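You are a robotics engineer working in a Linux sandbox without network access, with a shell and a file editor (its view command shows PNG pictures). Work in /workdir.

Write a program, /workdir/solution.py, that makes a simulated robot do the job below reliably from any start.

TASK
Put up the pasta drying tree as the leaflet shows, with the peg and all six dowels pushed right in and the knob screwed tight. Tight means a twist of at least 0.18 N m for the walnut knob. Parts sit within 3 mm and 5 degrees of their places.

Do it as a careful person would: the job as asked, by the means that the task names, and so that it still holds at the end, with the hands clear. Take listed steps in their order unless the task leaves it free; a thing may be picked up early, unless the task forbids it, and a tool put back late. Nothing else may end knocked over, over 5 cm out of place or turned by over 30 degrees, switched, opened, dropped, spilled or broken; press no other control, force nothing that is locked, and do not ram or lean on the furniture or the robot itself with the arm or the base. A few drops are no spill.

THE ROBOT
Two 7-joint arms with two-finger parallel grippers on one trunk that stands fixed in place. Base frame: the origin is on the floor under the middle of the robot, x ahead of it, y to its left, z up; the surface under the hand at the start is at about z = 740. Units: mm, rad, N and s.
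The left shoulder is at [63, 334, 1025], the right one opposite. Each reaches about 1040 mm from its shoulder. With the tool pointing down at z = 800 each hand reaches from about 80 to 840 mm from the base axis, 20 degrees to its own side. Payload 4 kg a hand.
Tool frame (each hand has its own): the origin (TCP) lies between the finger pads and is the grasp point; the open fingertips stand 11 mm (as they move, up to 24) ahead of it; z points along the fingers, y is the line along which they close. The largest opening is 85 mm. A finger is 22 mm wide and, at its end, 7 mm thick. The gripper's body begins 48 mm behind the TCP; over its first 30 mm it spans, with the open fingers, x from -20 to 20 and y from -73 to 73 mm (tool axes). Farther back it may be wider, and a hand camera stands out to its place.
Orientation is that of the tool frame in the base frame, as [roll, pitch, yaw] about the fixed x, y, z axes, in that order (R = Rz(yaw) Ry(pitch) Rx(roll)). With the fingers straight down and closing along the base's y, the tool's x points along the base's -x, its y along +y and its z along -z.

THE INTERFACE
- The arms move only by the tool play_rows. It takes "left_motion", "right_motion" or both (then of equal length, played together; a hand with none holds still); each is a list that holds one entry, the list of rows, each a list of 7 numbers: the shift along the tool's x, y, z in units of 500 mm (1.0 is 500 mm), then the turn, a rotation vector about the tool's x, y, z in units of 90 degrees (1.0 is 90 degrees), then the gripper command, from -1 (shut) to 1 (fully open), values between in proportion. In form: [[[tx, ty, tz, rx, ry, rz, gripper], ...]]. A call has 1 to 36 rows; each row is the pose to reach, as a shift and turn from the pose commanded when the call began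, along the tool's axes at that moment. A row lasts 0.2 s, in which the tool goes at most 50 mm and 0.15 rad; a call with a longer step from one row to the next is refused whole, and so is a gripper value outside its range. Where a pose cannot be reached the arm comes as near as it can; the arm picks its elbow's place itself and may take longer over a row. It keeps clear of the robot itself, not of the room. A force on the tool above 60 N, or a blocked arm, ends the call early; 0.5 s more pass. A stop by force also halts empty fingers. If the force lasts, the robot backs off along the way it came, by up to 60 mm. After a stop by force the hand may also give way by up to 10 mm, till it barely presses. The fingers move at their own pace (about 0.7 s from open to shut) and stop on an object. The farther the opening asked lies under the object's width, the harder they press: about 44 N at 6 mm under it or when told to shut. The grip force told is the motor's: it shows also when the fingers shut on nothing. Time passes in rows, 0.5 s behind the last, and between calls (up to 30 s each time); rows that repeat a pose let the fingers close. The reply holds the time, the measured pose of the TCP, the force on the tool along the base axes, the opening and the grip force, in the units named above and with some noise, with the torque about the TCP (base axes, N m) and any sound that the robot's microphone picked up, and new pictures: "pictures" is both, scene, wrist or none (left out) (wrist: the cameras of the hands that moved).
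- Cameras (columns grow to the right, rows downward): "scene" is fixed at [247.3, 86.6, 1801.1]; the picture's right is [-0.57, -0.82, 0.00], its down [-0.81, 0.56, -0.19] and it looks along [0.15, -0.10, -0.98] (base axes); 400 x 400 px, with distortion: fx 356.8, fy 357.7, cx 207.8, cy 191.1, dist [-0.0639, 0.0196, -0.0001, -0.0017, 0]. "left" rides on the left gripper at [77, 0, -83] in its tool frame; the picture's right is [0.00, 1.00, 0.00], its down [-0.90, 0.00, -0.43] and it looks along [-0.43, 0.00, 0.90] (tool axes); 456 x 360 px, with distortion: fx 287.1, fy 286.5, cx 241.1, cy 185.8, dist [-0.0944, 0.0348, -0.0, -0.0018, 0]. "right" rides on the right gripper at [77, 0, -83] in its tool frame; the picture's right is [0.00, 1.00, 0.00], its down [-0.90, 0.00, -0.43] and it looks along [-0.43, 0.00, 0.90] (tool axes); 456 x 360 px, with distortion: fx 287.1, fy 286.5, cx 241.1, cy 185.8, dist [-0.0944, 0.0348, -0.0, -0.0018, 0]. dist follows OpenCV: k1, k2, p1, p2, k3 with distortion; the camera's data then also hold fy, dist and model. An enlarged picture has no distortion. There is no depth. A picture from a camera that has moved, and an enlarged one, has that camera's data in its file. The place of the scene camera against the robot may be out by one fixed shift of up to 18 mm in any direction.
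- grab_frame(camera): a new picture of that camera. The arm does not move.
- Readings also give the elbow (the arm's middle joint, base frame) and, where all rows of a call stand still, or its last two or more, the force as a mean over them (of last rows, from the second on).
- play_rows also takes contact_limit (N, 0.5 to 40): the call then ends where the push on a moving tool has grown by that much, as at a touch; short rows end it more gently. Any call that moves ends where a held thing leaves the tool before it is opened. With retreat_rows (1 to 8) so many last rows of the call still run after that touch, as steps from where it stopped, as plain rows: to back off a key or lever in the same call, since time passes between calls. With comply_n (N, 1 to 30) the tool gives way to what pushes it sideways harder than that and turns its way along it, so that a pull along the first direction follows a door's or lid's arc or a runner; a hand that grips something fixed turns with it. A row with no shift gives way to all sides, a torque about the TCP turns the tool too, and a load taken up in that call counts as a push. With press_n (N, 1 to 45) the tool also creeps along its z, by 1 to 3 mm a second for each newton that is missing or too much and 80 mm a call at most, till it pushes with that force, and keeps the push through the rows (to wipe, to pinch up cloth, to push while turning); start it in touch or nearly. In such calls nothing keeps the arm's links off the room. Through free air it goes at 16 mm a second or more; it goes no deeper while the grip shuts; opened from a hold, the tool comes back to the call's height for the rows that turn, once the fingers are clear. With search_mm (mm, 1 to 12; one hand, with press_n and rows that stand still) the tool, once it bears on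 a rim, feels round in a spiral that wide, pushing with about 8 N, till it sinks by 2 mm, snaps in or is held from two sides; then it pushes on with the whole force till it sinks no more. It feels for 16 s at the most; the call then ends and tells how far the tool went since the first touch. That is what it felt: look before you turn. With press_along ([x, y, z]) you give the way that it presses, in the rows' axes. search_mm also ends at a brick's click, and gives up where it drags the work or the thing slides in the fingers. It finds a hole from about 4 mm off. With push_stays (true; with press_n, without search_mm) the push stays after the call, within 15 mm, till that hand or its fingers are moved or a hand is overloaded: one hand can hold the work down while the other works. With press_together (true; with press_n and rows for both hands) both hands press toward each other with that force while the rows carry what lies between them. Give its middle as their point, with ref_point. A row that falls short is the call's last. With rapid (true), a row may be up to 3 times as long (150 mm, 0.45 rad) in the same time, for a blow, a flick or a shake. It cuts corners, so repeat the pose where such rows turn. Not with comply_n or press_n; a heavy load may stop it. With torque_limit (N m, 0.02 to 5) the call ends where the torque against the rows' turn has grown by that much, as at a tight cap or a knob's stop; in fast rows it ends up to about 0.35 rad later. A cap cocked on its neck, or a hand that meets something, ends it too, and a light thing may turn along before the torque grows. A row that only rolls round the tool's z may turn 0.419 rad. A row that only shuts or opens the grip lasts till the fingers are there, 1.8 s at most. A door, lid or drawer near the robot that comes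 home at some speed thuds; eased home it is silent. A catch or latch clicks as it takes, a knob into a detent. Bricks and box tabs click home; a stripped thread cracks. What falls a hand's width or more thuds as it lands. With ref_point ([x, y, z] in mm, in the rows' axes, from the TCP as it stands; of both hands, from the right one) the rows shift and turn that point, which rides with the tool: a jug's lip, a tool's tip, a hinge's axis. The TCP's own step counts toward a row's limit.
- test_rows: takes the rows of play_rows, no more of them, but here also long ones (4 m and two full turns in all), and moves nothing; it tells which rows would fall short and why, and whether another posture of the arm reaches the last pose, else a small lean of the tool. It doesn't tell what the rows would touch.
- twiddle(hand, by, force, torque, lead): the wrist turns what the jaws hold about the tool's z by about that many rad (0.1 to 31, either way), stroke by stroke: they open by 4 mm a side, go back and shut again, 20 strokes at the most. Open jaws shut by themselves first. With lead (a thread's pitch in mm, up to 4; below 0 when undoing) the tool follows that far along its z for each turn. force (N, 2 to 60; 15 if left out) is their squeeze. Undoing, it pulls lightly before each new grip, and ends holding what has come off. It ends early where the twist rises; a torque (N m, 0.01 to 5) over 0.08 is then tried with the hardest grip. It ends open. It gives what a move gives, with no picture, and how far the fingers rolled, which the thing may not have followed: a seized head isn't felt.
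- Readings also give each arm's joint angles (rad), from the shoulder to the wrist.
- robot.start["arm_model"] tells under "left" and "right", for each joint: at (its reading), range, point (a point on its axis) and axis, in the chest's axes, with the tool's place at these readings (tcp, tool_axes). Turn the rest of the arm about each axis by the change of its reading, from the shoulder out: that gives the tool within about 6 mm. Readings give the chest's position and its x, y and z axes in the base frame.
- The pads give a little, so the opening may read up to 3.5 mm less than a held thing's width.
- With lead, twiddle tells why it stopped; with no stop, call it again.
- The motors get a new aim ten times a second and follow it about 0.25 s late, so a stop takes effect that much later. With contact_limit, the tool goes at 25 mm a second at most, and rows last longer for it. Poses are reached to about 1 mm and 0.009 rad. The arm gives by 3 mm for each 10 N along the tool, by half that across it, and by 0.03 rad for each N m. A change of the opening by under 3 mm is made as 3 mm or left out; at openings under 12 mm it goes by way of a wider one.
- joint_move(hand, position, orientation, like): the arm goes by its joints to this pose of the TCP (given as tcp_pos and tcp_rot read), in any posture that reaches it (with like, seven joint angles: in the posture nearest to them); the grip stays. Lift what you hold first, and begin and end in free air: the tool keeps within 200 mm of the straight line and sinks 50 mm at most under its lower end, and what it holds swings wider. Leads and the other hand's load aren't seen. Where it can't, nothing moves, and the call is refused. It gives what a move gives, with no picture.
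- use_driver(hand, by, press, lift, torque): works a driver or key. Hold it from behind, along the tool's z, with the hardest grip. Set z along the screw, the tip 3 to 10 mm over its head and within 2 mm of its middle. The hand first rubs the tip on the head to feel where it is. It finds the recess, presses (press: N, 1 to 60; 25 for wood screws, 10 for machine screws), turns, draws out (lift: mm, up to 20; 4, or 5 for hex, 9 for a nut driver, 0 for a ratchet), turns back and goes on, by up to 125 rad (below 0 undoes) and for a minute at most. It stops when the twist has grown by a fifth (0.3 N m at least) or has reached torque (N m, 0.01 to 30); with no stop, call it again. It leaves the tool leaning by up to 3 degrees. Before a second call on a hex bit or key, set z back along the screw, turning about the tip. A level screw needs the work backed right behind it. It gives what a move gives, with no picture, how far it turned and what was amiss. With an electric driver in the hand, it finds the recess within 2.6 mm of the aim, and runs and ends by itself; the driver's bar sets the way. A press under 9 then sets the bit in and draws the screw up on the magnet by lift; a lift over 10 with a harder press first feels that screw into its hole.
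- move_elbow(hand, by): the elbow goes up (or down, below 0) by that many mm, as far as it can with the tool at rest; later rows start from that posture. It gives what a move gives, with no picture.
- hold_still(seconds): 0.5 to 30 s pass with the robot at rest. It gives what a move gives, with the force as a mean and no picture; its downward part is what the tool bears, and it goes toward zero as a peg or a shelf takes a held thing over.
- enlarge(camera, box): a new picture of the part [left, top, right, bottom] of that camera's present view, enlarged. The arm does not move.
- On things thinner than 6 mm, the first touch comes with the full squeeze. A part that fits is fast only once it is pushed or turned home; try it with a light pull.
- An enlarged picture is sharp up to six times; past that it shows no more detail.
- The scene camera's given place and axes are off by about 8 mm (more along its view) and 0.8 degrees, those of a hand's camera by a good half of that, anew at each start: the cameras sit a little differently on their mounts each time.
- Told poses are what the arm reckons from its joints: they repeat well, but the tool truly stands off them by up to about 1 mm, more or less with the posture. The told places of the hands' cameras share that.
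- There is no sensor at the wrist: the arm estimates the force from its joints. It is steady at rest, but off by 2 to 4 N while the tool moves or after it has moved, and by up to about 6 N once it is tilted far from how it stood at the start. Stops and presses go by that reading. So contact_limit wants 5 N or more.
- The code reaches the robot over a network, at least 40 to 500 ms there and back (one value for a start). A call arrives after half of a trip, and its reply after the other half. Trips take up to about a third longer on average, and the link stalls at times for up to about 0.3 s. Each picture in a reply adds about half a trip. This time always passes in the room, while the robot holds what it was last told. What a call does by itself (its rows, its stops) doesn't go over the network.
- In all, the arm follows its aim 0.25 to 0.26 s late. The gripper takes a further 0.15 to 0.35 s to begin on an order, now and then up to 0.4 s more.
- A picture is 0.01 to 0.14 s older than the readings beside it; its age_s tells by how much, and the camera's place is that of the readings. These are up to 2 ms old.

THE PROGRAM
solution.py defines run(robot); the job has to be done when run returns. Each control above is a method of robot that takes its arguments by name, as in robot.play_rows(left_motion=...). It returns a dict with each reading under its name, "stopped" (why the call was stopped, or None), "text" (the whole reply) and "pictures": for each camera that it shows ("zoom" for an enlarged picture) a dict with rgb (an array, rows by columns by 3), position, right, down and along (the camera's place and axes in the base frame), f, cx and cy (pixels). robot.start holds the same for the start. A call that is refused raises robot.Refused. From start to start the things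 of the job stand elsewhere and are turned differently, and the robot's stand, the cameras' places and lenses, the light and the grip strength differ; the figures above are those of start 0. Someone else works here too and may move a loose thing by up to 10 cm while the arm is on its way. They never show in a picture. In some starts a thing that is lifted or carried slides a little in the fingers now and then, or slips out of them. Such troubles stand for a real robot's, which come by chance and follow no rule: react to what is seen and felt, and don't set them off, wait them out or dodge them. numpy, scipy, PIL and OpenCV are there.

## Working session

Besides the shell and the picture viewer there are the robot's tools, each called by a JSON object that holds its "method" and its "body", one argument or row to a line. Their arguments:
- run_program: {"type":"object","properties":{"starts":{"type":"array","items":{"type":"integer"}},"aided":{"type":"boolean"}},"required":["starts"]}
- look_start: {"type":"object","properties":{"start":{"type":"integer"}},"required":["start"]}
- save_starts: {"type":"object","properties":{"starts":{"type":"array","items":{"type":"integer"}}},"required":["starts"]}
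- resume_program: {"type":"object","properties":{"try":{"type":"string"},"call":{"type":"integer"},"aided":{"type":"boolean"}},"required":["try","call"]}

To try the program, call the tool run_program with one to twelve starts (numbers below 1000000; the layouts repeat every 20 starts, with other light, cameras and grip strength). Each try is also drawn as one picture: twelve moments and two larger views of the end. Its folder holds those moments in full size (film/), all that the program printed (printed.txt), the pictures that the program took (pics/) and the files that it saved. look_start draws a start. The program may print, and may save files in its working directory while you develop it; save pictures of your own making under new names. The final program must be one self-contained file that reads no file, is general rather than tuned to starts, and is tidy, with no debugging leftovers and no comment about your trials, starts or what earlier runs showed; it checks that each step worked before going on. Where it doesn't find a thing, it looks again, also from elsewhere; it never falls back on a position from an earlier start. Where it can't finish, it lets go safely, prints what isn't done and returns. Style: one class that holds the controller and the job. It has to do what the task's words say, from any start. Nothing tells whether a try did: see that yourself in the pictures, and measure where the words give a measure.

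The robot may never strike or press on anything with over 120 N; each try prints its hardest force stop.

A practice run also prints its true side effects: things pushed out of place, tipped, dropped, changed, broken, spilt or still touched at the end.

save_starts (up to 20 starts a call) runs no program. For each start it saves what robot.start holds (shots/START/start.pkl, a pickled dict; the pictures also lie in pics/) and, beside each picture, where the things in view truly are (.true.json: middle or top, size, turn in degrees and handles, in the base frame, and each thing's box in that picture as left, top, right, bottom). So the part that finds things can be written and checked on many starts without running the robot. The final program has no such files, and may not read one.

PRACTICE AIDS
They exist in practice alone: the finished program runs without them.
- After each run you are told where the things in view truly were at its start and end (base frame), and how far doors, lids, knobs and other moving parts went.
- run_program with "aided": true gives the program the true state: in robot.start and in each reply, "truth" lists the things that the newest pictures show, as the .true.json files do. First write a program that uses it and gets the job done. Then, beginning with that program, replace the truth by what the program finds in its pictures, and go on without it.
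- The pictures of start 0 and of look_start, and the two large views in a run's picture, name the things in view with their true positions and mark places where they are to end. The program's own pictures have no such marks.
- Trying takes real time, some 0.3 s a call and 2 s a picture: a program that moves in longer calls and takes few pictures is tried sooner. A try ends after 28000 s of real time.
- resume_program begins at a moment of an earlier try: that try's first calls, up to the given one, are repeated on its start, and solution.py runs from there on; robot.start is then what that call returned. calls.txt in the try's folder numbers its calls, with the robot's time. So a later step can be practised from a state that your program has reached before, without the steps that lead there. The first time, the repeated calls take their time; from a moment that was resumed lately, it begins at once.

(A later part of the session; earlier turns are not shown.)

```bash
cd /workdir && cat src/debug.py build.py lg.sh st.py e3.py mont.py; cat layouts.txt; nproc
```

```text
# ---- development only
import pickle, traceback, time as _time
np.set_printoptions(precision=2, suppress=True, linewidth=200)
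_D = Record(calls=0, depth=0, looks=0, views=[])
def _short(x):
    if isinstance(x, np.ndarray) and x.shape == (4, 4): return str(x[:3, 3].round(1))
    if isinstance(x, (list, np.ndarray, Record)): return '..'
    return str(x)
def _wrap(name):
    f = getattr(DryingTree, name)
    def g(self, *a, **k):
        print('  ' * _D.depth + '> %s(%s) #%d' % (name, ', '.join(map(_short, a)), _D.calls)); _D.depth += 1
        try: return f(self, *a, **k)
        except RuntimeError as e:
            print('  ' * _D.depth + '!! ' + str(e)); raise
        finally: _D.depth -= 1
    setattr(DryingTree, name, g)
for _n in 'survey calibrate set_foot pick put_down search line_up push_in hold_tree let_go travel free_hands find_tree relay present_face squeeze_in push_by_end'.split() + [n for n in dir(DryingTree) if n.startswith(('fit_', 'turn_', 'check_', 'screw'))]:
    if hasattr(DryingTree, _n): _wrap(_n)
_order = DryingTree.order
def _o(self, control, **a):
    h = a.get('hand') or ('left' if 'left_motion' in a else 'right' if 'right_motion' in a else None)
    _D.calls += 1
    try: return _order(self, control, **a)
    except self.robot.Refused as e:
        _D.calls -= 1; print('!! refused', e); raise
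    finally:
        r = self.reading
        if h and (control != 'joint_move' or r['stopped'] or abs(self.joints(h) - a['like']).max() > 0.2):
            opt = {k: np.round(np.array(v, float), 2).tolist() for k, v in a.items() if not k.endswith('motion') and k not in ('press_along', 'position', 'orientation', 'hand')}
            if 'like' in a: opt['got'] = self.joints(h).round(2).tolist()
            extra = [x.replace('the force on the tool changed by as much as was asked; the commanded pose now lies on the row\'s line, as far along as the tool got', 'TOUCH') for x in r['text'].split('\n') if x and not x.startswith(('left', 'right', 'chest', 't:'))]
            print('  ' * _D.depth + '#%d %s %s %s F%s T%s op %.1f/%.0f' % (_D.calls, h[0], control[:4], r[h + '_tcp_pos'], r[h + '_wrist_force'], r[h + '_wrist_torque'], r[h + '_opening'], r[h + '_gripper_force']), opt or '', *extra)
DryingTree.order = _o
_look = DryingTree.look
def _l(self, hand, points=None):
    v = _look(self, hand, points); _D.calls += 1; v.n = _D.calls; v.canvas = cv2.resize(v.smooth[..., ::-1].clip(0, 255).astype(np.uint8), None, fx=2, fy=2, interpolation=cv2.INTER_CUBIC)
    return v
DryingTree.look = _l
def _draw(self, name, v, ok, others=()):
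    for u in seen_edges(v, self.body(name), others)[1]:
        cv2.circle(v.canvas, tuple(((u * 2 + .5) * 16).astype(int)), 18, (0, 255, 0) if ok else (0, 0, 255), -1, cv2.LINE_AA, 4)
    cv2.imwrite('o%03d.jpg' % v.n, v.canvas)
_fit = fit
def fit(*a, **k):
    r = _fit(*a, **k); _D.scores.append((r.support, r.score)); return r
_D.scores = []
_refit = DryingTree.refit
def _r(self, name, view, *a, **k):
    _D.scores = []; old = self.where[name]; ok = _refit(self, name, view, *a, **k); new = self.where[name]
    ref = kind(name).lead if name not in self.tree else frame(kind(name).middle)
    d = (new @ ref)[:3, 3] - (old @ ref)[:3, 3]
    print('  ' * _D.depth + 'fit #%d %s %s score %.2f at %s moved %s rot %s' % (view.n, name, ok, max(_D.scores)[1], self.middle(name).round(1), d.round(1), np.degrees(rotvec(new @ inv(old))).round(1)))
    _draw(self, name, view, ok, self.surroundings(name, view)); return ok
DryingTree.refit = _r
_mf = DryingTree.measure_foot
def _m(self, view, *a):
    _D.scores = []; ok = _mf(self, view, *a); print('  ' * _D.depth + 'foot #%d' % view.n, ok, round(max(_D.scores[1:])[1], 2), self.where['foot'][:3, 3], round(bearing(self.where['foot'][:3, 0]), 1)); _draw(self, 'foot', view, ok); return ok
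DryingTree.measure_foot = _m
_np = DryingTree.note_parts
def _p(self, view, names):
    s = _np(self, view, names); print('  ' * _D.depth + 'seen #%d' % view.n, {n: self.middle(n).round().tolist() for n in sorted(s)}); return s
DryingTree.note_parts = _p
_cal = DryingTree.calibrate
def _c(self, hand):
    old = self.mount[hand]; _cal(self, hand); e = inv(old) @ self.mount[hand]
    print('  mount', e[:3, 3], np.degrees(rotvec(e)), 'foot', self.where['foot'][:3, 3], round(bearing(self.where['foot'][:3, 0]), 1))
DryingTree.calibrate = _c
_depth = DryingTree.depth
def _d(self, joint):
    d = _depth(self, joint)
    if (_D.calls, d) != getattr(_D, 'last', None): print('  ' * _D.depth + 'depth %s %.1f' % (joint.name, d))
    _D.last = _D.calls, d; return d
DryingTree.depth = _d
_sq = DryingTree.squeeze
def _s(self, force):
    _sq(self, force); print('  ' * _D.depth + 'squeeze %.0f span %.1f R %s FR %s' % (force, norm((self.tool('right') - self.tool('left'))[:2, 3]), self.tool('right')[:3, 3], self.force('right')))
DryingTree.squeeze = _s
def _save(self, tag):
    pickle.dump(({k: v for k, v in self.__dict__.items() if k not in ('robot', 'surveys')}, _D.calls), open('state_%03d_%s.pkl' % (_D.calls, tag), 'wb'))
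def _stepwrap(name):
    f = getattr(DryingTree, name)
    def g(self, *a, **k):
        _save(self, name); return f(self, *a, **k)
    setattr(DryingTree, name, g)
for _n in dir(DryingTree):
    if _n.startswith(('fit_', 'set_foot')): _stepwrap(_n)
def run(robot):
    import sys, io, contextlib
    if 'STATE' in globals():
        job = DryingTree.__new__(DryingTree); d, _D.calls = pickle.loads(STATE); job.__dict__.update(d); job.robot = robot
        job.backdrop = job.backdrop if isinstance(job.backdrop, cKDTree) else cKDTree(job.backdrop); job.way_out = getattr(job, 'way_out', {}); job.upset = getattr(job, 'upset', False); job.doubts = getattr(job, 'doubts', {})
    else: job = DryingTree(robot)
    with open('log.txt', 'w') as f, contextlib.redirect_stdout(f):
        try: experiment(job) if 'experiment' in globals() else job.work()
        except Exception as e: print('Error', repr(e), [(x.name, x.lineno) for x in traceback.extract_tb(e.__traceback__) if x.name != 'g'][-5:])
        _save(job, 'end')
    L = open('log.txt').read().split('\n')
    print('calls', _D.calls, 't', job.reading['t'], 'tree', job.tree); print('\n'.join(list(dict.fromkeys(x.strip() for x in L if 'Mishap' in x or 'Error' in x or 'Not done' in x))[:8]))
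import sys,glob,base64
parts=['src/a_geom.py','src/b_job.py']
if 'final' not in sys.argv: parts.append('src/debug.py')
parts+= [a for a in sys.argv[1:] if a.endswith('.py')]
src='\n\n'.join(open(p).read() for p in parts)
for a in sys.argv[1:]:
    if a.endswith('.pkl'): src+='\nimport base64\nSTATE=base64.b64decode(%r)\n'%base64.b64encode(open(a,'rb').read())
open('solution.py','w').write(src)
exec(compile(src,'solution.py','exec'),{'__name__':'x'})
print('built',parts)
#!/bin/bash
# lg.sh run [from-pattern] : compact log
grep -v "^ *#[0-9]* [lr] play" runs/$1*/log.txt | grep -v "> travel\|> let_go" | sed 's/^ *//' | cut -c1-150
import pickle,time,sys,glob
exec(open('src/a_geom.py').read()); exec(open('src/b_job.py').read())
np.set_printoptions(precision=2,suppress=True,linewidth=200)
def load(f):
    j=DryingTree.__new__(DryingTree); j.__dict__.update(pickle.load(open(glob.glob(f)[0],'rb'))[0]); return j
def experiment(job):
    job.tree.append('knob'); job.where['knob']=job.where['head']@shift(z=26)
    job.where['peg']=job.where['foot']@job.mouths('peg')[1][0]@shift(z=40)@inv(kind('peg').lead)
    job.where['post']=job.where['foot']@shift(z=26)
    for d in DOWELS: job.where.pop(d,None)
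    job.survey()
    job.work()
import cv2,glob,sys,numpy as np,os
def mont(files,out='view/a.png',cols=4,scale=1.0):
    ims=[]
    for f in files:
        i=cv2.imread(f) if isinstance(f,str) else f
        i=cv2.resize(i,(int(456*scale),int(360*scale)),interpolation=cv2.INTER_CUBIC if scale>1 else cv2.INTER_AREA)
        if isinstance(f,str): cv2.putText(i,os.path.basename(f)[:-4],(3,14),0,0.5,(0,255,255),1)
        ims.append(i)
    while len(ims)%cols: ims.append(np.zeros_like(ims[0]))
    cv2.imwrite(out,np.vstack([np.hstack(ims[r:r+cols]) for r in range(0,len(ims),cols)]))
if __name__=='__main__':
    mont(sys.argv[3:],cols=int(sys.argv[1]),scale=float(sys.argv[2]))
== 0 L [519.9, 351.0, 1033.7] R [525.5, -138.5, 1021.7] chest [0.0, 0.1, 1024.9] cam [ 247.3   86.6 1801.1]
    beech dowel [351.0, 300.0, 761.0] [150.0, 10.0, 10.0] 5.0 6 [755.0, 766.0]
    beech post [633.0, -284.0, 751.0] [25.0, 22.0, 228.0] 9.0 90 [740.0, 762.0]
    dowel rest [358.0, 215.0, 750.0] [210.0, 120.0, 21.0] -85.0 0 [740.0, 761.0]
    leaflet [856.0, -99.0, 873.0] [420.0, 193.0, 265.0] -109.0 0 [740.0, 1005.0]
    marble foot [521.0, -22.0, 773.0] [160.0, 160.0, 66.0] -9.0 0 [740.0, 806.0]
    walnut head [390.0, -310.0, 753.0] [67.0, 58.0, 26.0] 130.0 0 [740.0, 766.0]
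    walnut knob [381.0, -102.0, 754.0] [30.0, 30.0, 29.0] -141.0 0 [740.0, 769.0]
    walnut peg [473.0, -151.0, 748.0] [16.0, 62.0, 16.0] -90.0 0 [740.0, 756.0]
== 1 L [470.7, 448.9, 1070.0] R [530.3, -119.1, 1021.5] chest [-0.1, 0.0, 1024.9] cam [ 218.2 -881.2 1696.8]
    beech dowel [483.0, 272.0, 761.0] [150.0, 10.0, 10.0] -38.0 6 [755.0, 766.0]
    beech post [615.0, -192.0, 751.0] [25.0, 22.0, 228.0] 8.0 90 [740.0, 762.0]
    dowel rest [535.0, 338.0, 750.0] [210.0, 120.0, 21.0] -128.0 0 [740.0, 761.0]
    leaflet [841.0, 27.0, 873.0] [420.0, 193.0, 265.0] -74.0 0 [740.0, 1005.0]
    marble foot [450.0, 19.0, 773.0] [160.0, 160.0, 66.0] -92.0 0 [740.0, 806.0]
    walnut head [340.0, -276.0, 753.0] [67.0, 58.0, 26.0] 167.0 0 [740.0, 766.0]
    walnut knob [470.0, -128.0, 754.0] [30.0, 30.0, 29.0] -101.0 0 [740.0, 769.0]
    walnut peg [291.0, -19.0, 748.0] [16.0, 62.0, 16.0] 21.0 0 [740.0, 756.0]
== 2 L [493.5, 227.2, 1017.9] R [429.1, -164.7, 1075.7] chest [0.1, -0.1, 1024.9] cam [  44.2 -681.5 1369.1]
    beech dowel [494.0, 129.0, 761.0] [150.0, 10.0, 10.0] -26.0 6 [755.0, 766.0]
    beech post [417.0, -358.0, 751.0] [25.0, 22.0, 228.0] 22.0 90 [740.0, 762.0]
    dowel rest [530.0, 205.0, 750.0] [210.0, 120.0, 21.0] -116.0 0 [740.0, 761.0]
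    marble foot [380.0, -53.0, 773.0] [160.0, 160.0, 66.0] -166.0 0 [740.0, 806.0]
    walnut head [614.0, -59.0, 753.0] [67.0, 58.0, 26.0] -110.0 0 [740.0, 766.0]
    walnut knob [547.0, -317.0, 754.0] [30.0, 30.0, 29.0] 54.0 0 [740.0, 769.0]
    walnut peg [447.0, -201.0, 748.0] [16.0, 62.0, 16.0] 34.0 0 [740.0, 756.0]
== 3 L [414.4, 199.0, 1076.1] R [452.1, -81.4, 1055.5] chest [0.2, -0.1, 1024.9] cam [ 490.5  747.4 1386.4]
    beech dowel [502.0, 346.0, 761.0] [150.0, 10.0, 10.0] 7.0 6 [755.0, 766.0]
    beech post [698.0, -193.0, 751.0] [25.0, 22.0, 228.0] -1.0 90 [740.0, 762.0]
    dowel rest [512.0, 262.0, 750.0] [210.0, 120.0, 21.0] -83.0 0 [740.0, 761.0]
    marble foot [429.0, 50.0, 773.0] [160.0, 160.0, 66.0] 89.0 0 [740.0, 806.0]
    walnut head [577.0, -56.0, 753.0] [67.0, 58.0, 26.0] 122.0 0 [740.0, 766.0]
    walnut knob [496.0, -163.0, 754.0] [30.0, 30.0, 29.0] -93.0 0 [740.0, 769.0]
    walnut peg [420.0, -281.0, 748.0] [16.0, 62.0, 16.0] 51.0 0 [740.0, 756.0]
== 4 L [498.5, 421.6, 1082.8] R [375.9, -18.1, 1055.1] chest [0.0, -0.1, 1024.8] cam [  49.9  686.5 1408.7]
    beech dowel [486.0, 436.0, 761.0] [150.0, 10.0, 10.0] 18.0 6 [755.0, 766.0]
    beech post [524.0, -268.0, 751.0] [25.0, 22.0, 228.0] -12.0 90 [740.0, 762.0]
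    dowel rest [513.0, 355.0, 750.0] [210.0, 120.0, 21.0] -72.0 0 [740.0, 761.0]
    marble foot [549.0, 26.0, 773.0] [160.0, 160.0, 66.0] 160.0 0 [740.0, 806.0]
    walnut head [331.0, 50.0, 753.0] [67.0, 58.0, 26.0] -43.0 0 [740.0, 766.0]
    walnut knob [651.0, -123.0, 754.0] [30.0, 30.0, 29.0] 111.0 0 [740.0, 769.0]
    walnut peg [337.0, -82.0, 748.0] [16.0, 62.0, 16.0] 43.0 0 [740.0, 756.0]
== 5 L [483.0, 248.9, 1067.2] R [491.4, -231.0, 1055.4] chest [0.1, 0.2, 1024.8] cam [ 254.2 -696.5 1459.8]
    beech dowel [366.0, 166.0, 761.0] [150.0, 10.0, 10.0] -13.0 6 [755.0, 766.0]
    beech post [507.0, -325.0, 751.0] [25.0, 22.0, 228.0] 3.0 90 [740.0, 762.0]
    dowel rest [386.0, 248.0, 750.0] [210.0, 120.0, 21.0] -103.0 0 [740.0, 761.0]
    leaflet [847.0, -114.0, 873.0] [420.0, 193.0, 265.0] -81.0 0 [740.0, 1005.0]
    marble foot [517.0, -3.0, 773.0] [160.0, 160.0, 66.0] 126.0 0 [740.0, 806.0]
    walnut head [343.0, 76.0, 753.0] [67.0, 58.0, 26.0] -75.0 0 [740.0, 766.0]
    walnut knob [666.0, -338.0, 754.0] [30.0, 30.0, 29.0] -67.0 0 [740.0, 769.0]
    walnut peg [406.0, -285.0, 748.0] [16.0, 62.0, 16.0] 40.0 0 [740.0, 756.0]
== 6 L [513.1, 179.2, 1040.5] R [488.4, -240.7, 1069.3] chest [-0.1, -0.3, 1024.8] cam [ 209.1 -692.2 1911.8]
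    beech dowel [494.0, 181.0, 761.0] [150.0, 10.0, 10.0] -30.0 6 [755.0, 766.0]
    beech post [640.0, -306.0, 751.0] [25.0, 22.0, 228.0] -1.0 90 [740.0, 762.0]
    dowel rest [536.0, 254.0, 750.0] [210.0, 120.0, 21.0] -120.0 0 [740.0, 761.0]
    marble foot [698.0, -56.0, 773.0] [160.0, 160.0, 66.0] 46.0 0 [740.0, 806.0]
    walnut head [485.0, -19.0, 753.0] [67.0, 58.0, 26.0] -54.0 0 [740.0, 766.0]
    walnut knob [770.0, -274.0, 754.0] [30.0, 30.0, 29.0] -166.0 0 [740.0, 769.0]
    walnut peg [458.0, -311.0, 748.0] [16.0, 62.0, 16.0] -97.0 0 [740.0, 756.0]
== 7 L [429.2, 333.9, 1086.1] R [533.7, -102.8, 1016.7] chest [-0.1, -0.0, 1024.9] cam [ -184.1 -1271.7  1716.1]
    beech dowel [501.0, 274.0, 761.0] [150.0, 10.0, 10.0] -36.0 6 [755.0, 766.0]
    beech post [582.0, -229.0, 751.0] [25.0, 22.0, 228.0] -18.0 90 [740.0, 762.0]
    dowel rest [551.0, 342.0, 750.0] [210.0, 120.0, 21.0] -126.0 0 [740.0, 761.0]
    leaflet [827.0, 79.0, 873.0] [420.0, 193.0, 265.0] -94.0 0 [740.0, 1005.0]
    marble foot [507.0, 45.0, 773.0] [160.0, 160.0, 66.0] 124.0 0 [740.0, 806.0]
    walnut head [393.0, -126.0, 753.0] [67.0, 58.0, 26.0] 175.0 0 [740.0, 766.0]
    walnut knob [404.0, -261.0, 754.0] [30.0, 30.0, 29.0] -126.0 0 [740.0, 769.0]
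    walnut peg [331.0, -193.0, 748.0] [16.0, 62.0, 16.0] 178.0 0 [740.0, 756.0]
== 8 L [458.1, 292.1, 1035.5] R [442.2, -125.5, 1085.7] chest [-0.0, -0.0, 1024.9] cam [-257.4 -898.1 2068.2]
    beech dowel [457.0, 335.0, 761.0] [150.0, 10.0, 10.0] 25.0 6 [755.0, 766.0]
    beech post [587.0, -284.0, 751.0] [25.0, 22.0, 228.0] -10.0 90 [740.0, 762.0]
    dowel rest [493.0, 257.0, 750.0] [210.0, 120.0, 21.0] -65.0 0 [740.0, 761.0]
    marble foot [461.0, -31.0, 773.0] [160.0, 160.0, 66.0] 129.0 0 [740.0, 806.0]
    walnut head [359.0, -387.0, 753.0] [67.0, 58.0, 26.0] 56.0 0 [740.0, 766.0]
    walnut knob [477.0, -320.0, 754.0] [30.0, 30.0, 29.0] -123.0 0 [740.0, 769.0]
    walnut peg [463.0, -177.0, 748.0] [16.0, 62.0, 16.0] -90.0 0 [740.0, 756.0]
== 9 L [528.4, 317.3, 1006.7] R [373.7, -43.1, 1040.2] chest [-0.1, -0.0, 1024.7] cam [ 214.6    3.6 1826.9]
    beech dowel [478.0, 418.0, 761.0] [150.0, 10.0, 10.0] 6.0 6 [755.0, 766.0]
    beech post [612.0, -272.0, 751.0] [25.0, 22.0, 228.0] 1.0 90 [740.0, 762.0]
    dowel rest [487.0, 333.0, 750.0] [210.0, 120.0, 21.0] -84.0 0 [740.0, 761.0]
    leaflet [783.0, 120.0, 873.0] [420.0, 193.0, 265.0] -98.0 0 [740.0, 1005.0]
    marble foot [483.0, 67.0, 773.0] [160.0, 160.0, 66.0] -111.0 0 [740.0, 806.0]
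    walnut head [539.0, -298.0, 753.0] [67.0, 58.0, 26.0] 153.0 0 [740.0, 766.0]
    walnut knob [539.0, -429.0, 754.0] [30.0, 30.0, 29.0] -29.0 0 [740.0, 769.0]
    walnut peg [338.0, -9.0, 748.0] [16.0, 62.0, 16.0] -42.0 0 [740.0, 756.0]
== 10 L [530.4, 335.3, 994.6] R [508.2, -192.6, 1010.0] chest [-0.0, 0.0, 1024.9] cam [  -74.9 -1671.4  2097.9]
    beech dowel [456.0, 187.0, 761.0] [150.0, 10.0, 10.0] -3.0 6 [755.0, 766.0]
    beech post [664.0, -264.0, 751.0] [25.0, 22.0, 228.0] 9.0 90 [740.0, 762.0]
    dowel rest [461.0, 271.0, 750.0] [210.0, 120.0, 21.0] -93.0 0 [740.0, 761.0]
    leaflet [857.0, 129.0, 873.0] [420.0, 193.0, 265.0] -74.0 0 [740.0, 1005.0]
    marble foot [484.0, 18.0, 773.0] [160.0, 160.0, 66.0] -78.0 0 [740.0, 806.0]
    walnut head [388.0, -232.0, 753.0] [67.0, 58.0, 26.0] 42.0 0 [740.0, 766.0]
    walnut knob [567.0, -373.0, 754.0] [30.0, 30.0, 29.0] 71.0 0 [740.0, 769.0]
    walnut peg [572.0, -205.0, 748.0] [16.0, 62.0, 16.0] -124.0 0 [740.0, 756.0]
== 11 L [481.7, 251.8, 1061.9] R [429.6, -163.6, 1082.6] chest [0.1, -0.2, 1024.8] cam [  92.9 -720.7 1430.4]
    beech dowel [464.0, 297.0, 761.0] [150.0, 10.0, 10.0] 32.0 6 [755.0, 766.0]
    beech post [517.0, -282.0, 751.0] [25.0, 22.0, 228.0] -13.0 90 [740.0, 762.0]
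    dowel rest [509.0, 224.0, 750.0] [210.0, 120.0, 21.0] -58.0 0 [740.0, 761.0]
    marble foot [500.0, -39.0, 773.0] [160.0, 160.0, 66.0] 36.0 0 [740.0, 806.0]
    walnut head [421.0, -462.0, 753.0] [67.0, 58.0, 26.0] -82.0 0 [740.0, 766.0]
    walnut knob [365.0, -317.0, 754.0] [30.0, 30.0, 29.0] -31.0 0 [740.0, 769.0]
    walnut peg [315.0, -171.0, 748.0] [16.0, 62.0, 16.0] 131.0 0 [740.0, 756.0]
== 12 L [507.1, 196.2, 1014.6] R [500.4, -209.3, 1010.1] chest [0.1, 0.1, 1024.8] cam [ 135.7 -781.3 1363.1]
    beech dowel [448.0, 156.0, 761.0] [150.0, 10.0, 10.0] -31.0 6 [755.0, 766.0]
    beech post [535.0, -367.0, 751.0] [25.0, 22.0, 228.0] -14.0 90 [740.0, 762.0]
    dowel rest [492.0, 228.0, 750.0] [210.0, 120.0, 21.0] -121.0 0 [740.0, 761.0]
    leaflet [809.0, -73.0, 873.0] [420.0, 193.0, 265.0] -80.0 0 [740.0, 1005.0]
    marble foot [414.0, -72.0, 773.0] [160.0, 160.0, 66.0] -136.0 0 [740.0, 806.0]
    walnut head [607.0, -93.0, 753.0] [67.0, 58.0, 26.0] 42.0 0 [740.0, 766.0]
    walnut knob [452.0, -235.0, 754.0] [30.0, 30.0, 29.0] 67.0 0 [740.0, 769.0]
    walnut peg [379.0, -285.0, 748.0] [16.0, 62.0, 16.0] 6.0 0 [740.0, 756.0]
== 13 L [471.1, 414.1, 1019.6] R [374.4, -33.4, 1066.4] chest [0.1, -0.2, 1025.0] cam [ 421.7 -445.6 1553. ]
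    beech dowel [528.0, 510.0, 761.0] [150.0, 10.0, 10.0] 10.0 6 [755.0, 766.0]
    beech post [570.0, -153.0, 751.0] [25.0, 22.0, 228.0] -2.0 90 [740.0, 762.0]
    dowel rest [543.0, 426.0, 750.0] [210.0, 120.0, 21.0] -80.0 0 [740.0, 761.0]
    marble foot [531.0, 109.0, 773.0] [160.0, 160.0, 66.0] 75.0 0 [740.0, 806.0]
    walnut head [647.0, -104.0, 753.0] [67.0, 58.0, 26.0] 180.0 0 [740.0, 766.0]
    walnut knob [628.0, -197.0, 754.0] [30.0, 30.0, 29.0] 101.0 0 [740.0, 769.0]
    walnut peg [485.0, -45.0, 748.0] [16.0, 62.0, 16.0] 108.0 0 [740.0, 756.0]
== 14 L [439.8, 319.4, 1071.4] R [533.6, -102.9, 1017.4] chest [-0.1, 0.1, 1024.6] cam [ 458.2  790.8 1404. ]
    beech dowel [366.0, 405.0, 761.0] [150.0, 10.0, 10.0] 4.0 6 [755.0, 766.0]
    beech post [481.0, -239.0, 751.0] [25.0, 22.0, 228.0] 21.0 90 [740.0, 762.0]
    dowel rest [372.0, 319.0, 750.0] [210.0, 120.0, 21.0] -86.0 0 [740.0, 761.0]
    leaflet [843.0, 11.0, 873.0] [420.0, 193.0, 265.0] -105.0 0 [740.0, 1005.0]
    marble foot [498.0, 34.0, 773.0] [160.0, 160.0, 66.0] -151.0 0 [740.0, 806.0]
    walnut head [645.0, -137.0, 753.0] [67.0, 58.0, 26.0] 82.0 0 [740.0, 766.0]
    walnut knob [264.0, -289.0, 754.0] [30.0, 30.0, 29.0] 168.0 0 [740.0, 769.0]
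    walnut peg [285.0, -158.0, 748.0] [16.0, 62.0, 16.0] 109.0 0 [740.0, 756.0]
== 15 L [496.7, 217.8, 1023.4] R [414.1, -199.5, 1094.1] chest [-0.0, -0.1, 1024.9] cam [ -25.7 -950.1 1625.2]
    beech dowel [572.0, 94.0, 761.0] [150.0, 10.0, 10.0] -16.0 6 [755.0, 766.0]
    beech post [722.0, -358.0, 751.0] [25.0, 22.0, 228.0] -25.0 90 [740.0, 762.0]
    dowel rest [595.0, 175.0, 750.0] [210.0, 120.0, 21.0] -106.0 0 [740.0, 761.0]
    marble foot [636.0, -106.0, 773.0] [160.0, 160.0, 66.0] -80.0 0 [740.0, 806.0]
    walnut head [458.0, -426.0, 753.0] [67.0, 58.0, 26.0] -136.0 0 [740.0, 766.0]
    walnut knob [430.0, -244.0, 754.0] [30.0, 30.0, 29.0] 71.0 0 [740.0, 769.0]
    walnut peg [501.0, -118.0, 748.0] [16.0, 62.0, 16.0] -33.0 0 [740.0, 756.0]
== 16 L [413.8, 201.3, 1084.2] R [453.7, -77.9, 1049.4] chest [-0.1, -0.1, 1025.0] cam [   59.  -1181.4  1327.2]
    beech dowel [444.0, 238.0, 761.0] [150.0, 10.0, 10.0] -20.0 6 [755.0, 766.0]
    beech post [567.0, -304.0, 751.0] [25.0, 22.0, 228.0] 19.0 90 [740.0, 762.0]
    dowel rest [473.0, 317.0, 750.0] [210.0, 120.0, 21.0] -110.0 0 [740.0, 761.0]
    leaflet [757.0, 14.0, 873.0] [420.0, 193.0, 265.0] -90.0 0 [740.0, 1005.0]
    marble foot [336.0, 45.0, 773.0] [160.0, 160.0, 66.0] -164.0 0 [740.0, 806.0]
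    walnut head [500.0, -58.0, 753.0] [67.0, 58.0, 26.0] -89.0 0 [740.0, 766.0]
    walnut knob [382.0, -394.0, 754.0] [30.0, 30.0, 29.0] -80.0 0 [740.0, 769.0]
    walnut peg [309.0, -287.0, 748.0] [16.0, 62.0, 16.0] 85.0 0 [740.0, 756.0]
== 17 L [467.4, 278.3, 1075.8] R [534.3, -99.0, 988.4] chest [-0.2, 0.0, 1024.8] cam [ 480.7 -707.2 1397.8]
    beech dowel [451.0, 200.0, 761.0] [150.0, 10.0, 10.0] -19.0 6 [755.0, 766.0]
    beech post [680.0, -226.0, 751.0] [25.0, 22.0, 228.0] 7.0 90 [740.0, 762.0]
    dowel rest [479.0, 280.0, 750.0] [210.0, 120.0, 21.0] -109.0 0 [740.0, 761.0]
    leaflet [921.0, -69.0, 873.0] [420.0, 193.0, 265.0] -84.0 0 [740.0, 1005.0]
    marble foot [620.0, 22.0, 773.0] [160.0, 160.0, 66.0] -138.0 0 [740.0, 806.0]
    walnut head [565.0, -196.0, 753.0] [67.0, 58.0, 26.0] 43.0 0 [740.0, 766.0]
    walnut knob [432.0, -363.0, 754.0] [30.0, 30.0, 29.0] -55.0 0 [740.0, 769.0]
    walnut peg [429.0, -160.0, 748.0] [16.0, 62.0, 16.0] -147.0 0 [740.0, 756.0]
== 18 L [489.1, 578.1, 1007.8] R [375.4, -28.4, 1020.6] chest [0.1, 0.0, 1024.7] cam [-126.6  505.  1544.5]
    beech dowel [436.0, 463.0, 761.0] [150.0, 10.0, 10.0] 29.0 6 [755.0, 766.0]
    beech post [553.0, -134.0, 751.0] [25.0, 22.0, 228.0] -8.0 90 [740.0, 762.0]
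    dowel rest [477.0, 388.0, 750.0] [210.0, 120.0, 21.0] -61.0 0 [740.0, 761.0]
    marble foot [496.0, 124.0, 773.0] [160.0, 160.0, 66.0] -132.0 0 [740.0, 806.0]
    walnut head [378.0, -257.0, 753.0] [67.0, 58.0, 26.0] 73.0 0 [740.0, 766.0]
    walnut knob [352.0, -111.0, 754.0] [30.0, 30.0, 29.0] 105.0 0 [740.0, 769.0]
    walnut peg [297.0, -21.0, 748.0] [16.0, 62.0, 16.0] 87.0 0 [740.0, 756.0]
== 19 L [493.6, 228.7, 1046.5] R [525.8, -135.2, 985.9] chest [-0.2, -0.0, 1025.0] cam [ -56.   344.6 1580.8]
    beech dowel [470.0, 347.0, 761.0] [150.0, 10.0, 10.0] 4.0 6 [755.0, 766.0]
    beech post [515.0, -388.0, 751.0] [25.0, 22.0, 228.0] -19.0 90 [740.0, 762.0]
    dowel rest [476.0, 262.0, 750.0] [210.0, 120.0, 21.0] -86.0 0 [740.0, 761.0]
    leaflet [745.0, 64.0, 873.0] [420.0, 193.0, 265.0] -86.0 0 [740.0, 1005.0]
    marble foot [499.0, -37.0, 773.0] [160.0, 160.0, 66.0] -100.0 0 [740.0, 806.0]
    walnut head [337.0, -162.0, 753.0] [67.0, 58.0, 26.0] -154.0 0 [740.0, 766.0]
    walnut knob [636.0, -332.0, 754.0] [30.0, 30.0, 29.0] 57.0 0 [740.0, 769.0]
    walnut peg [430.0, -237.0, 748.0] [16.0, 62.0, 16.0] -98.0 0 [740.0, 756.0]
2
```

```bash
cd /workdir && ls runs runs/019_start7 | head -80; awk '/#341/{f=1} f' runs/019_start7/log.txt | cut -c1-210 | head -130
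```

```text
runs:
002_start0
003_start0
004_start0
005_start7
006_start7
007_start13
007_start16
007_start3
007_start6
008_start7
009_start7
010_start7
011_start7
012_start7
013_start7
014_start7
015_start7
016_start7
017_start7
018_start7
019_start7

runs/019_start7:
calls.txt
film
film.png
log.txt
o204.jpg
o212.jpg
o216.jpg
o224.jpg
o239.jpg
o255.jpg
o262.jpg
o270.jpg
o274.jpg
o284.jpg
o298.jpg
o305.jpg
o313.jpg
o317.jpg
o324.jpg
o338.jpg
o345.jpg
o356.jpg
o360.jpg
o370.jpg
o383.jpg
pics
printed.txt
solution.py
state_199_fit_dowel.pkl
state_258_fit_dowel.pkl
state_301_fit_dowel.pkl
state_341_fit_dowel.pkl
state_578_end.pkl
    #341 r play [507.8, 54.6, 1028.4] F[1.1, -0.8, 0.5] T[0.04, -0.06, 0.13] op 82.8/0 
> fit_dowel() #341
  > present_face() #341
    #342 r play [507.8, 54.6, 1028.2] F[1.1, -0.8, 0.4] T[0.05, -0.08, 0.13] op 82.8/0 
    > travel(right, [ 506.    54.6 1028. ]) #342
    fit #345 head True score 0.75 at [509.2  54.2 969.5] moved [ 3.2 -0.4  0.1] rot [-0.2  0.4  1.1]
    > hold_tree(right, [509.2  54.2 983.1], 67) #345
      #346 r play [509.9, 54.0, 1017.9] F[0.6, -0.1, 1.4] T[-0.05, -0.21, 0.05] op 82.8/0 
      #347 r play [508.7, 54.8, 983.5] F[2.1, -0.2, 1.9] T[-0.15, 0.04, 0.07] op 82.8/0 {'contact_limit': 8.0}
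      #348 r play [508.7, 54.8, 983.9] F[1.8, -0.3, 2.1] T[-0.13, -0.01, 0.09] op 66.8/39 
    #349 r play [509.4, 54.7, 983.5] F[2.2, 1.2, 1.6] T[0.07, 0.11, 0.11] op 66.8/39 
  > line_up(left, dowel 1, 8) #349
    > pick(left, dowel 1, ..) #349
      #350 l play [443.1, 277.5, 1059.1] F[0.7, 0.0, -1.4] T[-0.15, 0.08, 0.08] op 21.6/0 
      > travel(left, [539.1 370.4 833.8]) #350
      fit #356 dowel 1 True score 0.96 at [561.5 355.9 760.9] moved [-1.4  3.3 -0.2] rot [0.  0.  0.1]
      #357 l play [536.8, 373.4, 818.8] F[0.9, 2.3, 0.5] T[-0.35, 0.13, -0.06] op 21.6/0 
      #358 l play [538.3, 373.6, 773.5] F[1.1, 2.3, 0.7] T[-0.37, 0.31, -0.04] op 21.6/0 {'contact_limit': 8.0}
      fit #360 dowel 1 True score 0.86 at [561.3 356.2 760.8] moved [-0.1  0.3 -0.1] rot [0.  0.  0.1]
      #361 l play [537.7, 374.1, 773.7] F[0.9, 2.3, 0.6] T[-0.51, 0.11, -0.05] op 21.6/0 
      #362 l play [537.6, 374.1, 773.6] F[0.7, 2.2, 0.6] T[-0.52, 0.09, -0.02] op 10.0/39 
      #363 l play [537.3, 373.9, 803.9] F[1.3, 2.2, -1.0] T[-0.57, 0.13, -0.23] op 10.0/39 
    > travel(left, [469.2 205.5 981.8]) #363
!! refused it found no way there; nothing moved
      #364 l join [537.3, 374.5, 853.8] F[0.7, 3.1, 0.3] T[-0.3, 0.04, -0.27] op 10.0/38 {'like': [-0.89, 0.46, -0.98, 1.97, -0.43, 0.75, 1.6], 'got': [-0.57, 0.58, -0.13, 2.14, 1.71, -0.55, -0.71]}
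!! refused it found no way there; nothing moved
      #364 l join [537.3, 374.5, 853.8] F[0.7, 3.1, 0.3] T[-0.3, 0.04, -0.27] op 10.0/38 {'like': [-0.73, 0.52, -0.56, 2.06, 0.64, 0.1, 0.45], 'got': [-0.57, 0.58, -0.13, 2.14, 1.71, -0.55, -0.71]}
    #368 l play [472.7, 191.5, 981.6] F[-1.1, 1.5, -1.2] T[-0.53, -0.25, 0.24] op 10.0/38 
    fit #370 dowel 1 True score 0.83 at [479.6 162.8 969.4] moved [-0.6  0.1  0.7] rot [-0.1 -0.  -0.4]
    fit #370 head True score 0.69 at [507.9  54.2 968.7] moved [-1.2  0.2 -0.5] rot [-0.1 -0.3  0.5]
    #371 l play [470.8, 189.8, 980.7] F[-0.5, 1.9, -0.6] T[-0.3, 0.01, 0.11] op 10.0/39 
  #372 l play [475.2, 175.9, 981.3] F[0.8, 2.2, -1.5] T[-0.29, 0.03, 0.14] op 10.0/39 {'contact_limit': 6.0} stopped in row 11 (left hand): TOUCH
  depth dowel 1 7.5
  > squeeze_in(.., 7.458145677271062, 12, 23.16) #372
    #373 l play [476.1, 175.8, 981.5] F[-2.8, 14.0, -0.2] T[-0.38, 0.06, 0.07] op 10.0/38 {'press_n': 12.0, 'press_together': 1.0, 'ref_point': [0.0, 0.0, 0.0]}
    squeeze 12 span 128.0 R [511.7  52.9 983.6] FR [ 3.8 -9.2  1.5]
    #374 l play [476.6, 176.0, 981.5] F[-3.7, 17.0, -0.3] T[-0.41, 0.15, 0.06] op 10.0/39 {'press_n': 15.0, 'press_together': 1.0, 'ref_point': [0.0, 0.0, 0.0]}
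    squeeze 15 span 127.8 R [512.3  53.3 983.6] FR [  3.9 -12.2   1.9]
    #375 l play [477.4, 175.5, 981.1] F[-5.4, 20.5, -0.2] T[-0.36, 0.09, 0.08] op 10.0/38 {'press_n': 18.0, 'press_together': 1.0, 'ref_point': [0.0, 0.0, 0.0]}
    squeeze 18 span 127.4 R [512.8  53.1 983.6] FR [  4.3 -15.1   2.4]
    #376 l play [477.4, 175.4, 980.4] F[-6.6, 23.3, -0.5] T[-0.24, 0.07, 0.08] op 10.0/39 {'press_n': 21.0, 'press_together': 1.0, 'ref_point': [0.0, 0.0, 0.0]}
    squeeze 21 span 127.3 R [513.   53.2 983.6] FR [  5.1 -17.6   2.6]
    #377 l play [478.0, 173.6, 980.3] F[-6.1, 22.8, -1.5] T[-0.07, 0.19, 0.12] op 10.0/39 {'press_n': 23.16, 'press_together': 1.0, 'ref_point': [0.0, 0.0, 0.0]}
    squeeze 23 span 124.6 R [512.8  54.  983.4] FR [  4.9 -19.2   3. ]
    #378 l play [478.2, 173.2, 980.2] F[-6.6, 23.9, -1.0] T[-0.11, 0.18, 0.11] op 10.0/39 {'press_n': 23.16, 'press_together': 1.0, 'ref_point': [0.0, 0.0, 0.0]}
    squeeze 23 span 124.1 R [513.   54.1 983.4] FR [  5.  -19.9   3.2]
    #379 l play [475.4, 174.0, 980.8] F[1.2, 1.0, -3.8] T[0.03, 0.13, 0.06] op 10.0/39 {'press_n': 1.0, 'press_together': 1.0, 'ref_point': [0.0, 0.0, 0.0]}
    squeeze 1 span 124.5 R [509.9  54.4 983.7] FR [ 1.6 -0.4  1.9]
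  > let_go(left) #379
    #380 l play [474.3, 174.2, 980.7] F[1.0, 1.5, -1.4] T[-0.25, 0.16, 0.05] op 25.6/0 
    #381 l play [468.8, 202.2, 1015.3] F[0.4, 0.3, -0.6] T[-0.29, -0.04, 0.04] op 25.6/0 
  fit #383 head True score 0.63 at [508.5  53.4 968.8] moved [ 1.3 -2.   0.1] rot [ 0. -0.  0.]
  fit #383 dowel 1 True score 0.85 at [483.  145.1 968.2] moved [-2.9  9.7 -0.3] rot [-0.2 -0.1  0.1]
  depth dowel 1 8.9
  > push_by_end(..) #383
    #384 l play [468.3, 202.1, 1015.4] F[1.1, 0.9, -0.7] T[-0.33, 0.13, 0.02] op 0.0/31 
    > travel(left, [455.9 242.3 983.4]) #384
    #388 l play [460.4, 226.7, 983.6] F[-0.3, 1.1, 0.8] T[-0.32, 0.11, 0.06] op 0.0/29 {'contact_limit': 6.0} stopped in row 11 (left hand): TOUCH
    #389 l play [461.0, 225.8, 983.9] F[-1.4, 4.7, 1.0] T[-0.23, 0.1, 0.09] op 0.0/29 {'press_n': 5.0}
    depth dowel 1 8.9
    > squeeze_in(.., 8.865315531165265, 21, 42) #389
      #390 l play [461.7, 225.3, 982.2] F[-5.7, 21.9, 0.7] T[0.22, 0.21, 0.16] op 0.0/29 {'press_n': 21.0, 'press_together': 1.0, 'ref_point': [0.0, 0.0, 0.0]}
      squeeze 21 span 179.8 R [513.2  53.  983.7] FR [  3.8 -19.1   1.7]
      #391 l play [462.7, 223.0, 981.9] F[-6.3, 24.5, 0.6] T[0.02, 0.27, 0.15] op 0.0/29 {'press_n': 24.0, 'press_together': 1.0, 'ref_point': [0.0, 0.0, 0.0]}
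      squeeze 24 span 176.4 R [513.6  54.1 983.8] FR [  3.8 -21.5   3.2]
      #392 l play [462.7, 223.2, 981.7] F[-6.3, 24.8, 0.5] T[0.04, 0.26, 0.13] op 0.0/29 {'press_n': 24.0, 'press_together': 1.0, 'ref_point': [0.0, 0.0, 0.0]}
      squeeze 24 span 176.3 R [513.5  54.4 983.8] FR [  4.2 -22.2   3.3]
      #393 l play [463.4, 222.4, 981.7] F[-6.9, 27.4, 0.4] T[0.08, 0.2, 0.11] op 0.0/29 {'press_n': 27.0, 'press_together': 1.0, 'ref_point': [0.0, 0.0, 0.0]}
      squeeze 27 span 174.7 R [513.2  55.  983.6] FR [  4.9 -24.9   3.6]
      #394 l play [463.7, 222.1, 982.0] F[-7.0, 27.1, 0.0] T[0.13, 0.23, 0.06] op 0.0/29 {'press_n': 27.0, 'press_together': 1.0, 'ref_point': [0.0, 0.0, 0.0]}
      squeeze 27 span 174.3 R [513.2  55.  983.6] FR [  4.9 -24.7   3.5]
      #395 l play [464.6, 222.0, 981.7] F[-7.3, 31.5, 1.0] T[0.11, 0.36, 0.17] op 0.0/29 {'press_n': 30.0, 'press_together': 1.0, 'ref_point': [0.0, 0.0, 0.0]}
      squeeze 30 span 173.6 R [513.7  55.5 983.6] FR [  4.3 -28.1   4.2]
      #396 l play [464.4, 221.4, 981.8] F[-8.0, 34.4, 1.1] T[0.23, 0.41, 0.22] op 0.0/28 {'press_n': 33.0, 'press_together': 1.0, 'ref_point': [0.0, 0.0, 0.0]}
      squeeze 33 span 173.1 R [513.9  55.5 983.8] FR [  5.2 -31.2   4.3]
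      #397 l play [464.4, 221.2, 981.8] F[-8.0, 36.0, 0.9] T[0.21, 0.43, 0.22] op 0.0/29 {'press_n': 36.0, 'press_together': 1.0, 'ref_point': [0.0, 0.0, 0.0]}
      squeeze 36 span 172.1 R [513.8  56.3 983.6] FR [  4.5 -34.6   4.1]
      #398 l play [461.1, 219.8, 981.6] F[-8.8, 34.3, 0.7] T[0.29, 0.34, 0.19] op 0.0/29 {'press_n': 39.0, 'press_together': 1.0, 'ref_point': [0.0, 0.0, 0.0]}
      squeeze 39 span 170.5 R [513.8  57.7 983.7] FR [  5.  -37.6   3.9]
      #399 l play [458.7, 215.0, 981.4] F[-11.7, 32.6, 1.1] T[0.11, 0.5, 0.16] op 0.0/29 {'press_n': 39.0, 'press_together': 1.0, 'ref_point': [0.0, 0.0, 0.0]}
      squeeze 39 span 165.9 R [515.8  59.2 984.2] FR [  8.4 -36.1   3.5]
      #400 l play [459.7, 203.1, 981.7] F[1.6, -1.1, -1.7] T[0.24, 0.45, 0.03] op 0.0/32 {'press_n': 42.0, 'press_together': 1.0, 'ref_point': [0.0, 0.0, 0.0]} the left wrist leant on something, up to 14 N stop
      !! the hands were stopped: stopped in row 4 (right hand): the held thing left the tool; the commanded pose is now the measured one
    !! the hands were stopped: stopped in row 4 (right hand): the held thing left the tool; the commanded pose is now the measured one
  !! the hands were stopped: stopped in row 4 (right hand): the held thing left the tool; the commanded pose is now the measured one
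Mishap: the hands were stopped: stopped in row 4 (right hand): the held thing left the tool; the commanded pose is now the measured one
> free_hands() #400
  #401 l play [460.5, 203.0, 981.7] F[2.3, -0.8, -1.3] T[0.07, 0.45, -0.04] op 16.0/0 
  #402 l play [455.6, 242.4, 983.2] F[0.8, -0.5, -0.8] T[-0.01, 0.03, 0.13] op 16.0/0 {'contact_limit': 25.0}
  #403 r play [517.8, 68.1, 983.5] F[0.6, 1.2, 1.7] T[-0.09, 0.01, 0.15] op 25.2/0 
  #404 r play [510.1, 55.2, 1029.1] F[2.2, -0.6, -0.4] T[0.14, 0.12, -0.05] op 25.2/0 {'contact_limit': 25.0}
  > travel(left, [ 290.  420. 1130.]) #404
  > travel(right, [ 290. -440. 1130.]) #405
> find_tree() #406
  #407 r play [290.1, -440.2, 1129.7] F[2.6, -0.4, 1.3] T[0.03, 0.17, 0.2] op 84.8/0 
  > travel(right, [ 500.  -20. 1110.]) #407
  > travel(right, [437.2  53.9 925.9]) #410
  > travel(right, [ 450.  -60. 1110.]) #414
  > travel(right, [437.2  53.9 925.9]) #418
  > travel(right, [ 540. -170. 1110.]) #422
  > travel(right, [437.2  53.9 925.9]) #426
  > travel(right, [ 390. -170. 1110.]) #430
  > travel(right, [437.2  53.9 925.9]) #434
  > travel(right, [ 450. -320. 1110.]) #438
  > travel(right, [437.2  53.9 925.9]) #442
  > travel(right, [ 560. -330. 1110.]) #446
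  > travel(right, [437.2  53.9 925.9]) #450
  > travel(right, [ 400. -360. 1110.]) #454
  > travel(right, [437.2  53.9 925.9]) #458
  !! the foot is not to be seen
Mishap: the foot is not to be seen
> free_hands() #462
  > travel(left, [ 290.  420. 1130.]) #462
  > travel(right, [ 290. -440. 1130.]) #462
> find_tree() #464
  #465 r play [290.3, -440.1, 1130.3] F[1.9, 0.8, 0.5] T[-0.19, 0.22, 0.04] op 84.8/0 
  > travel(right, [ 500.  -20. 1110.]) #465
  > travel(right, [437.2  53.9 925.9]) #468
  > travel(right, [ 450.  -60. 1110.]) #472
  > travel(right, [437.2  53.9 925.9]) #476
  > travel(right, [ 540. -170. 1110.]) #480
  > travel(right, [437.2  53.9 925.9]) #484
  > travel(right, [ 390. -170. 1110.]) #488
  > travel(right, [437.2  53.9 925.9]) #492
  > travel(right, [ 450. -320. 1110.]) #496
  > travel(right, [437.2  53.9 925.9]) #500
  > travel(right, [ 560. -330. 1110.]) #504
  > travel(right, [437.2  53.9 925.9]) #508
  > travel(right, [ 400. -360. 1110.]) #512
  > travel(right, [437.2  53.9 925.9]) #516
```

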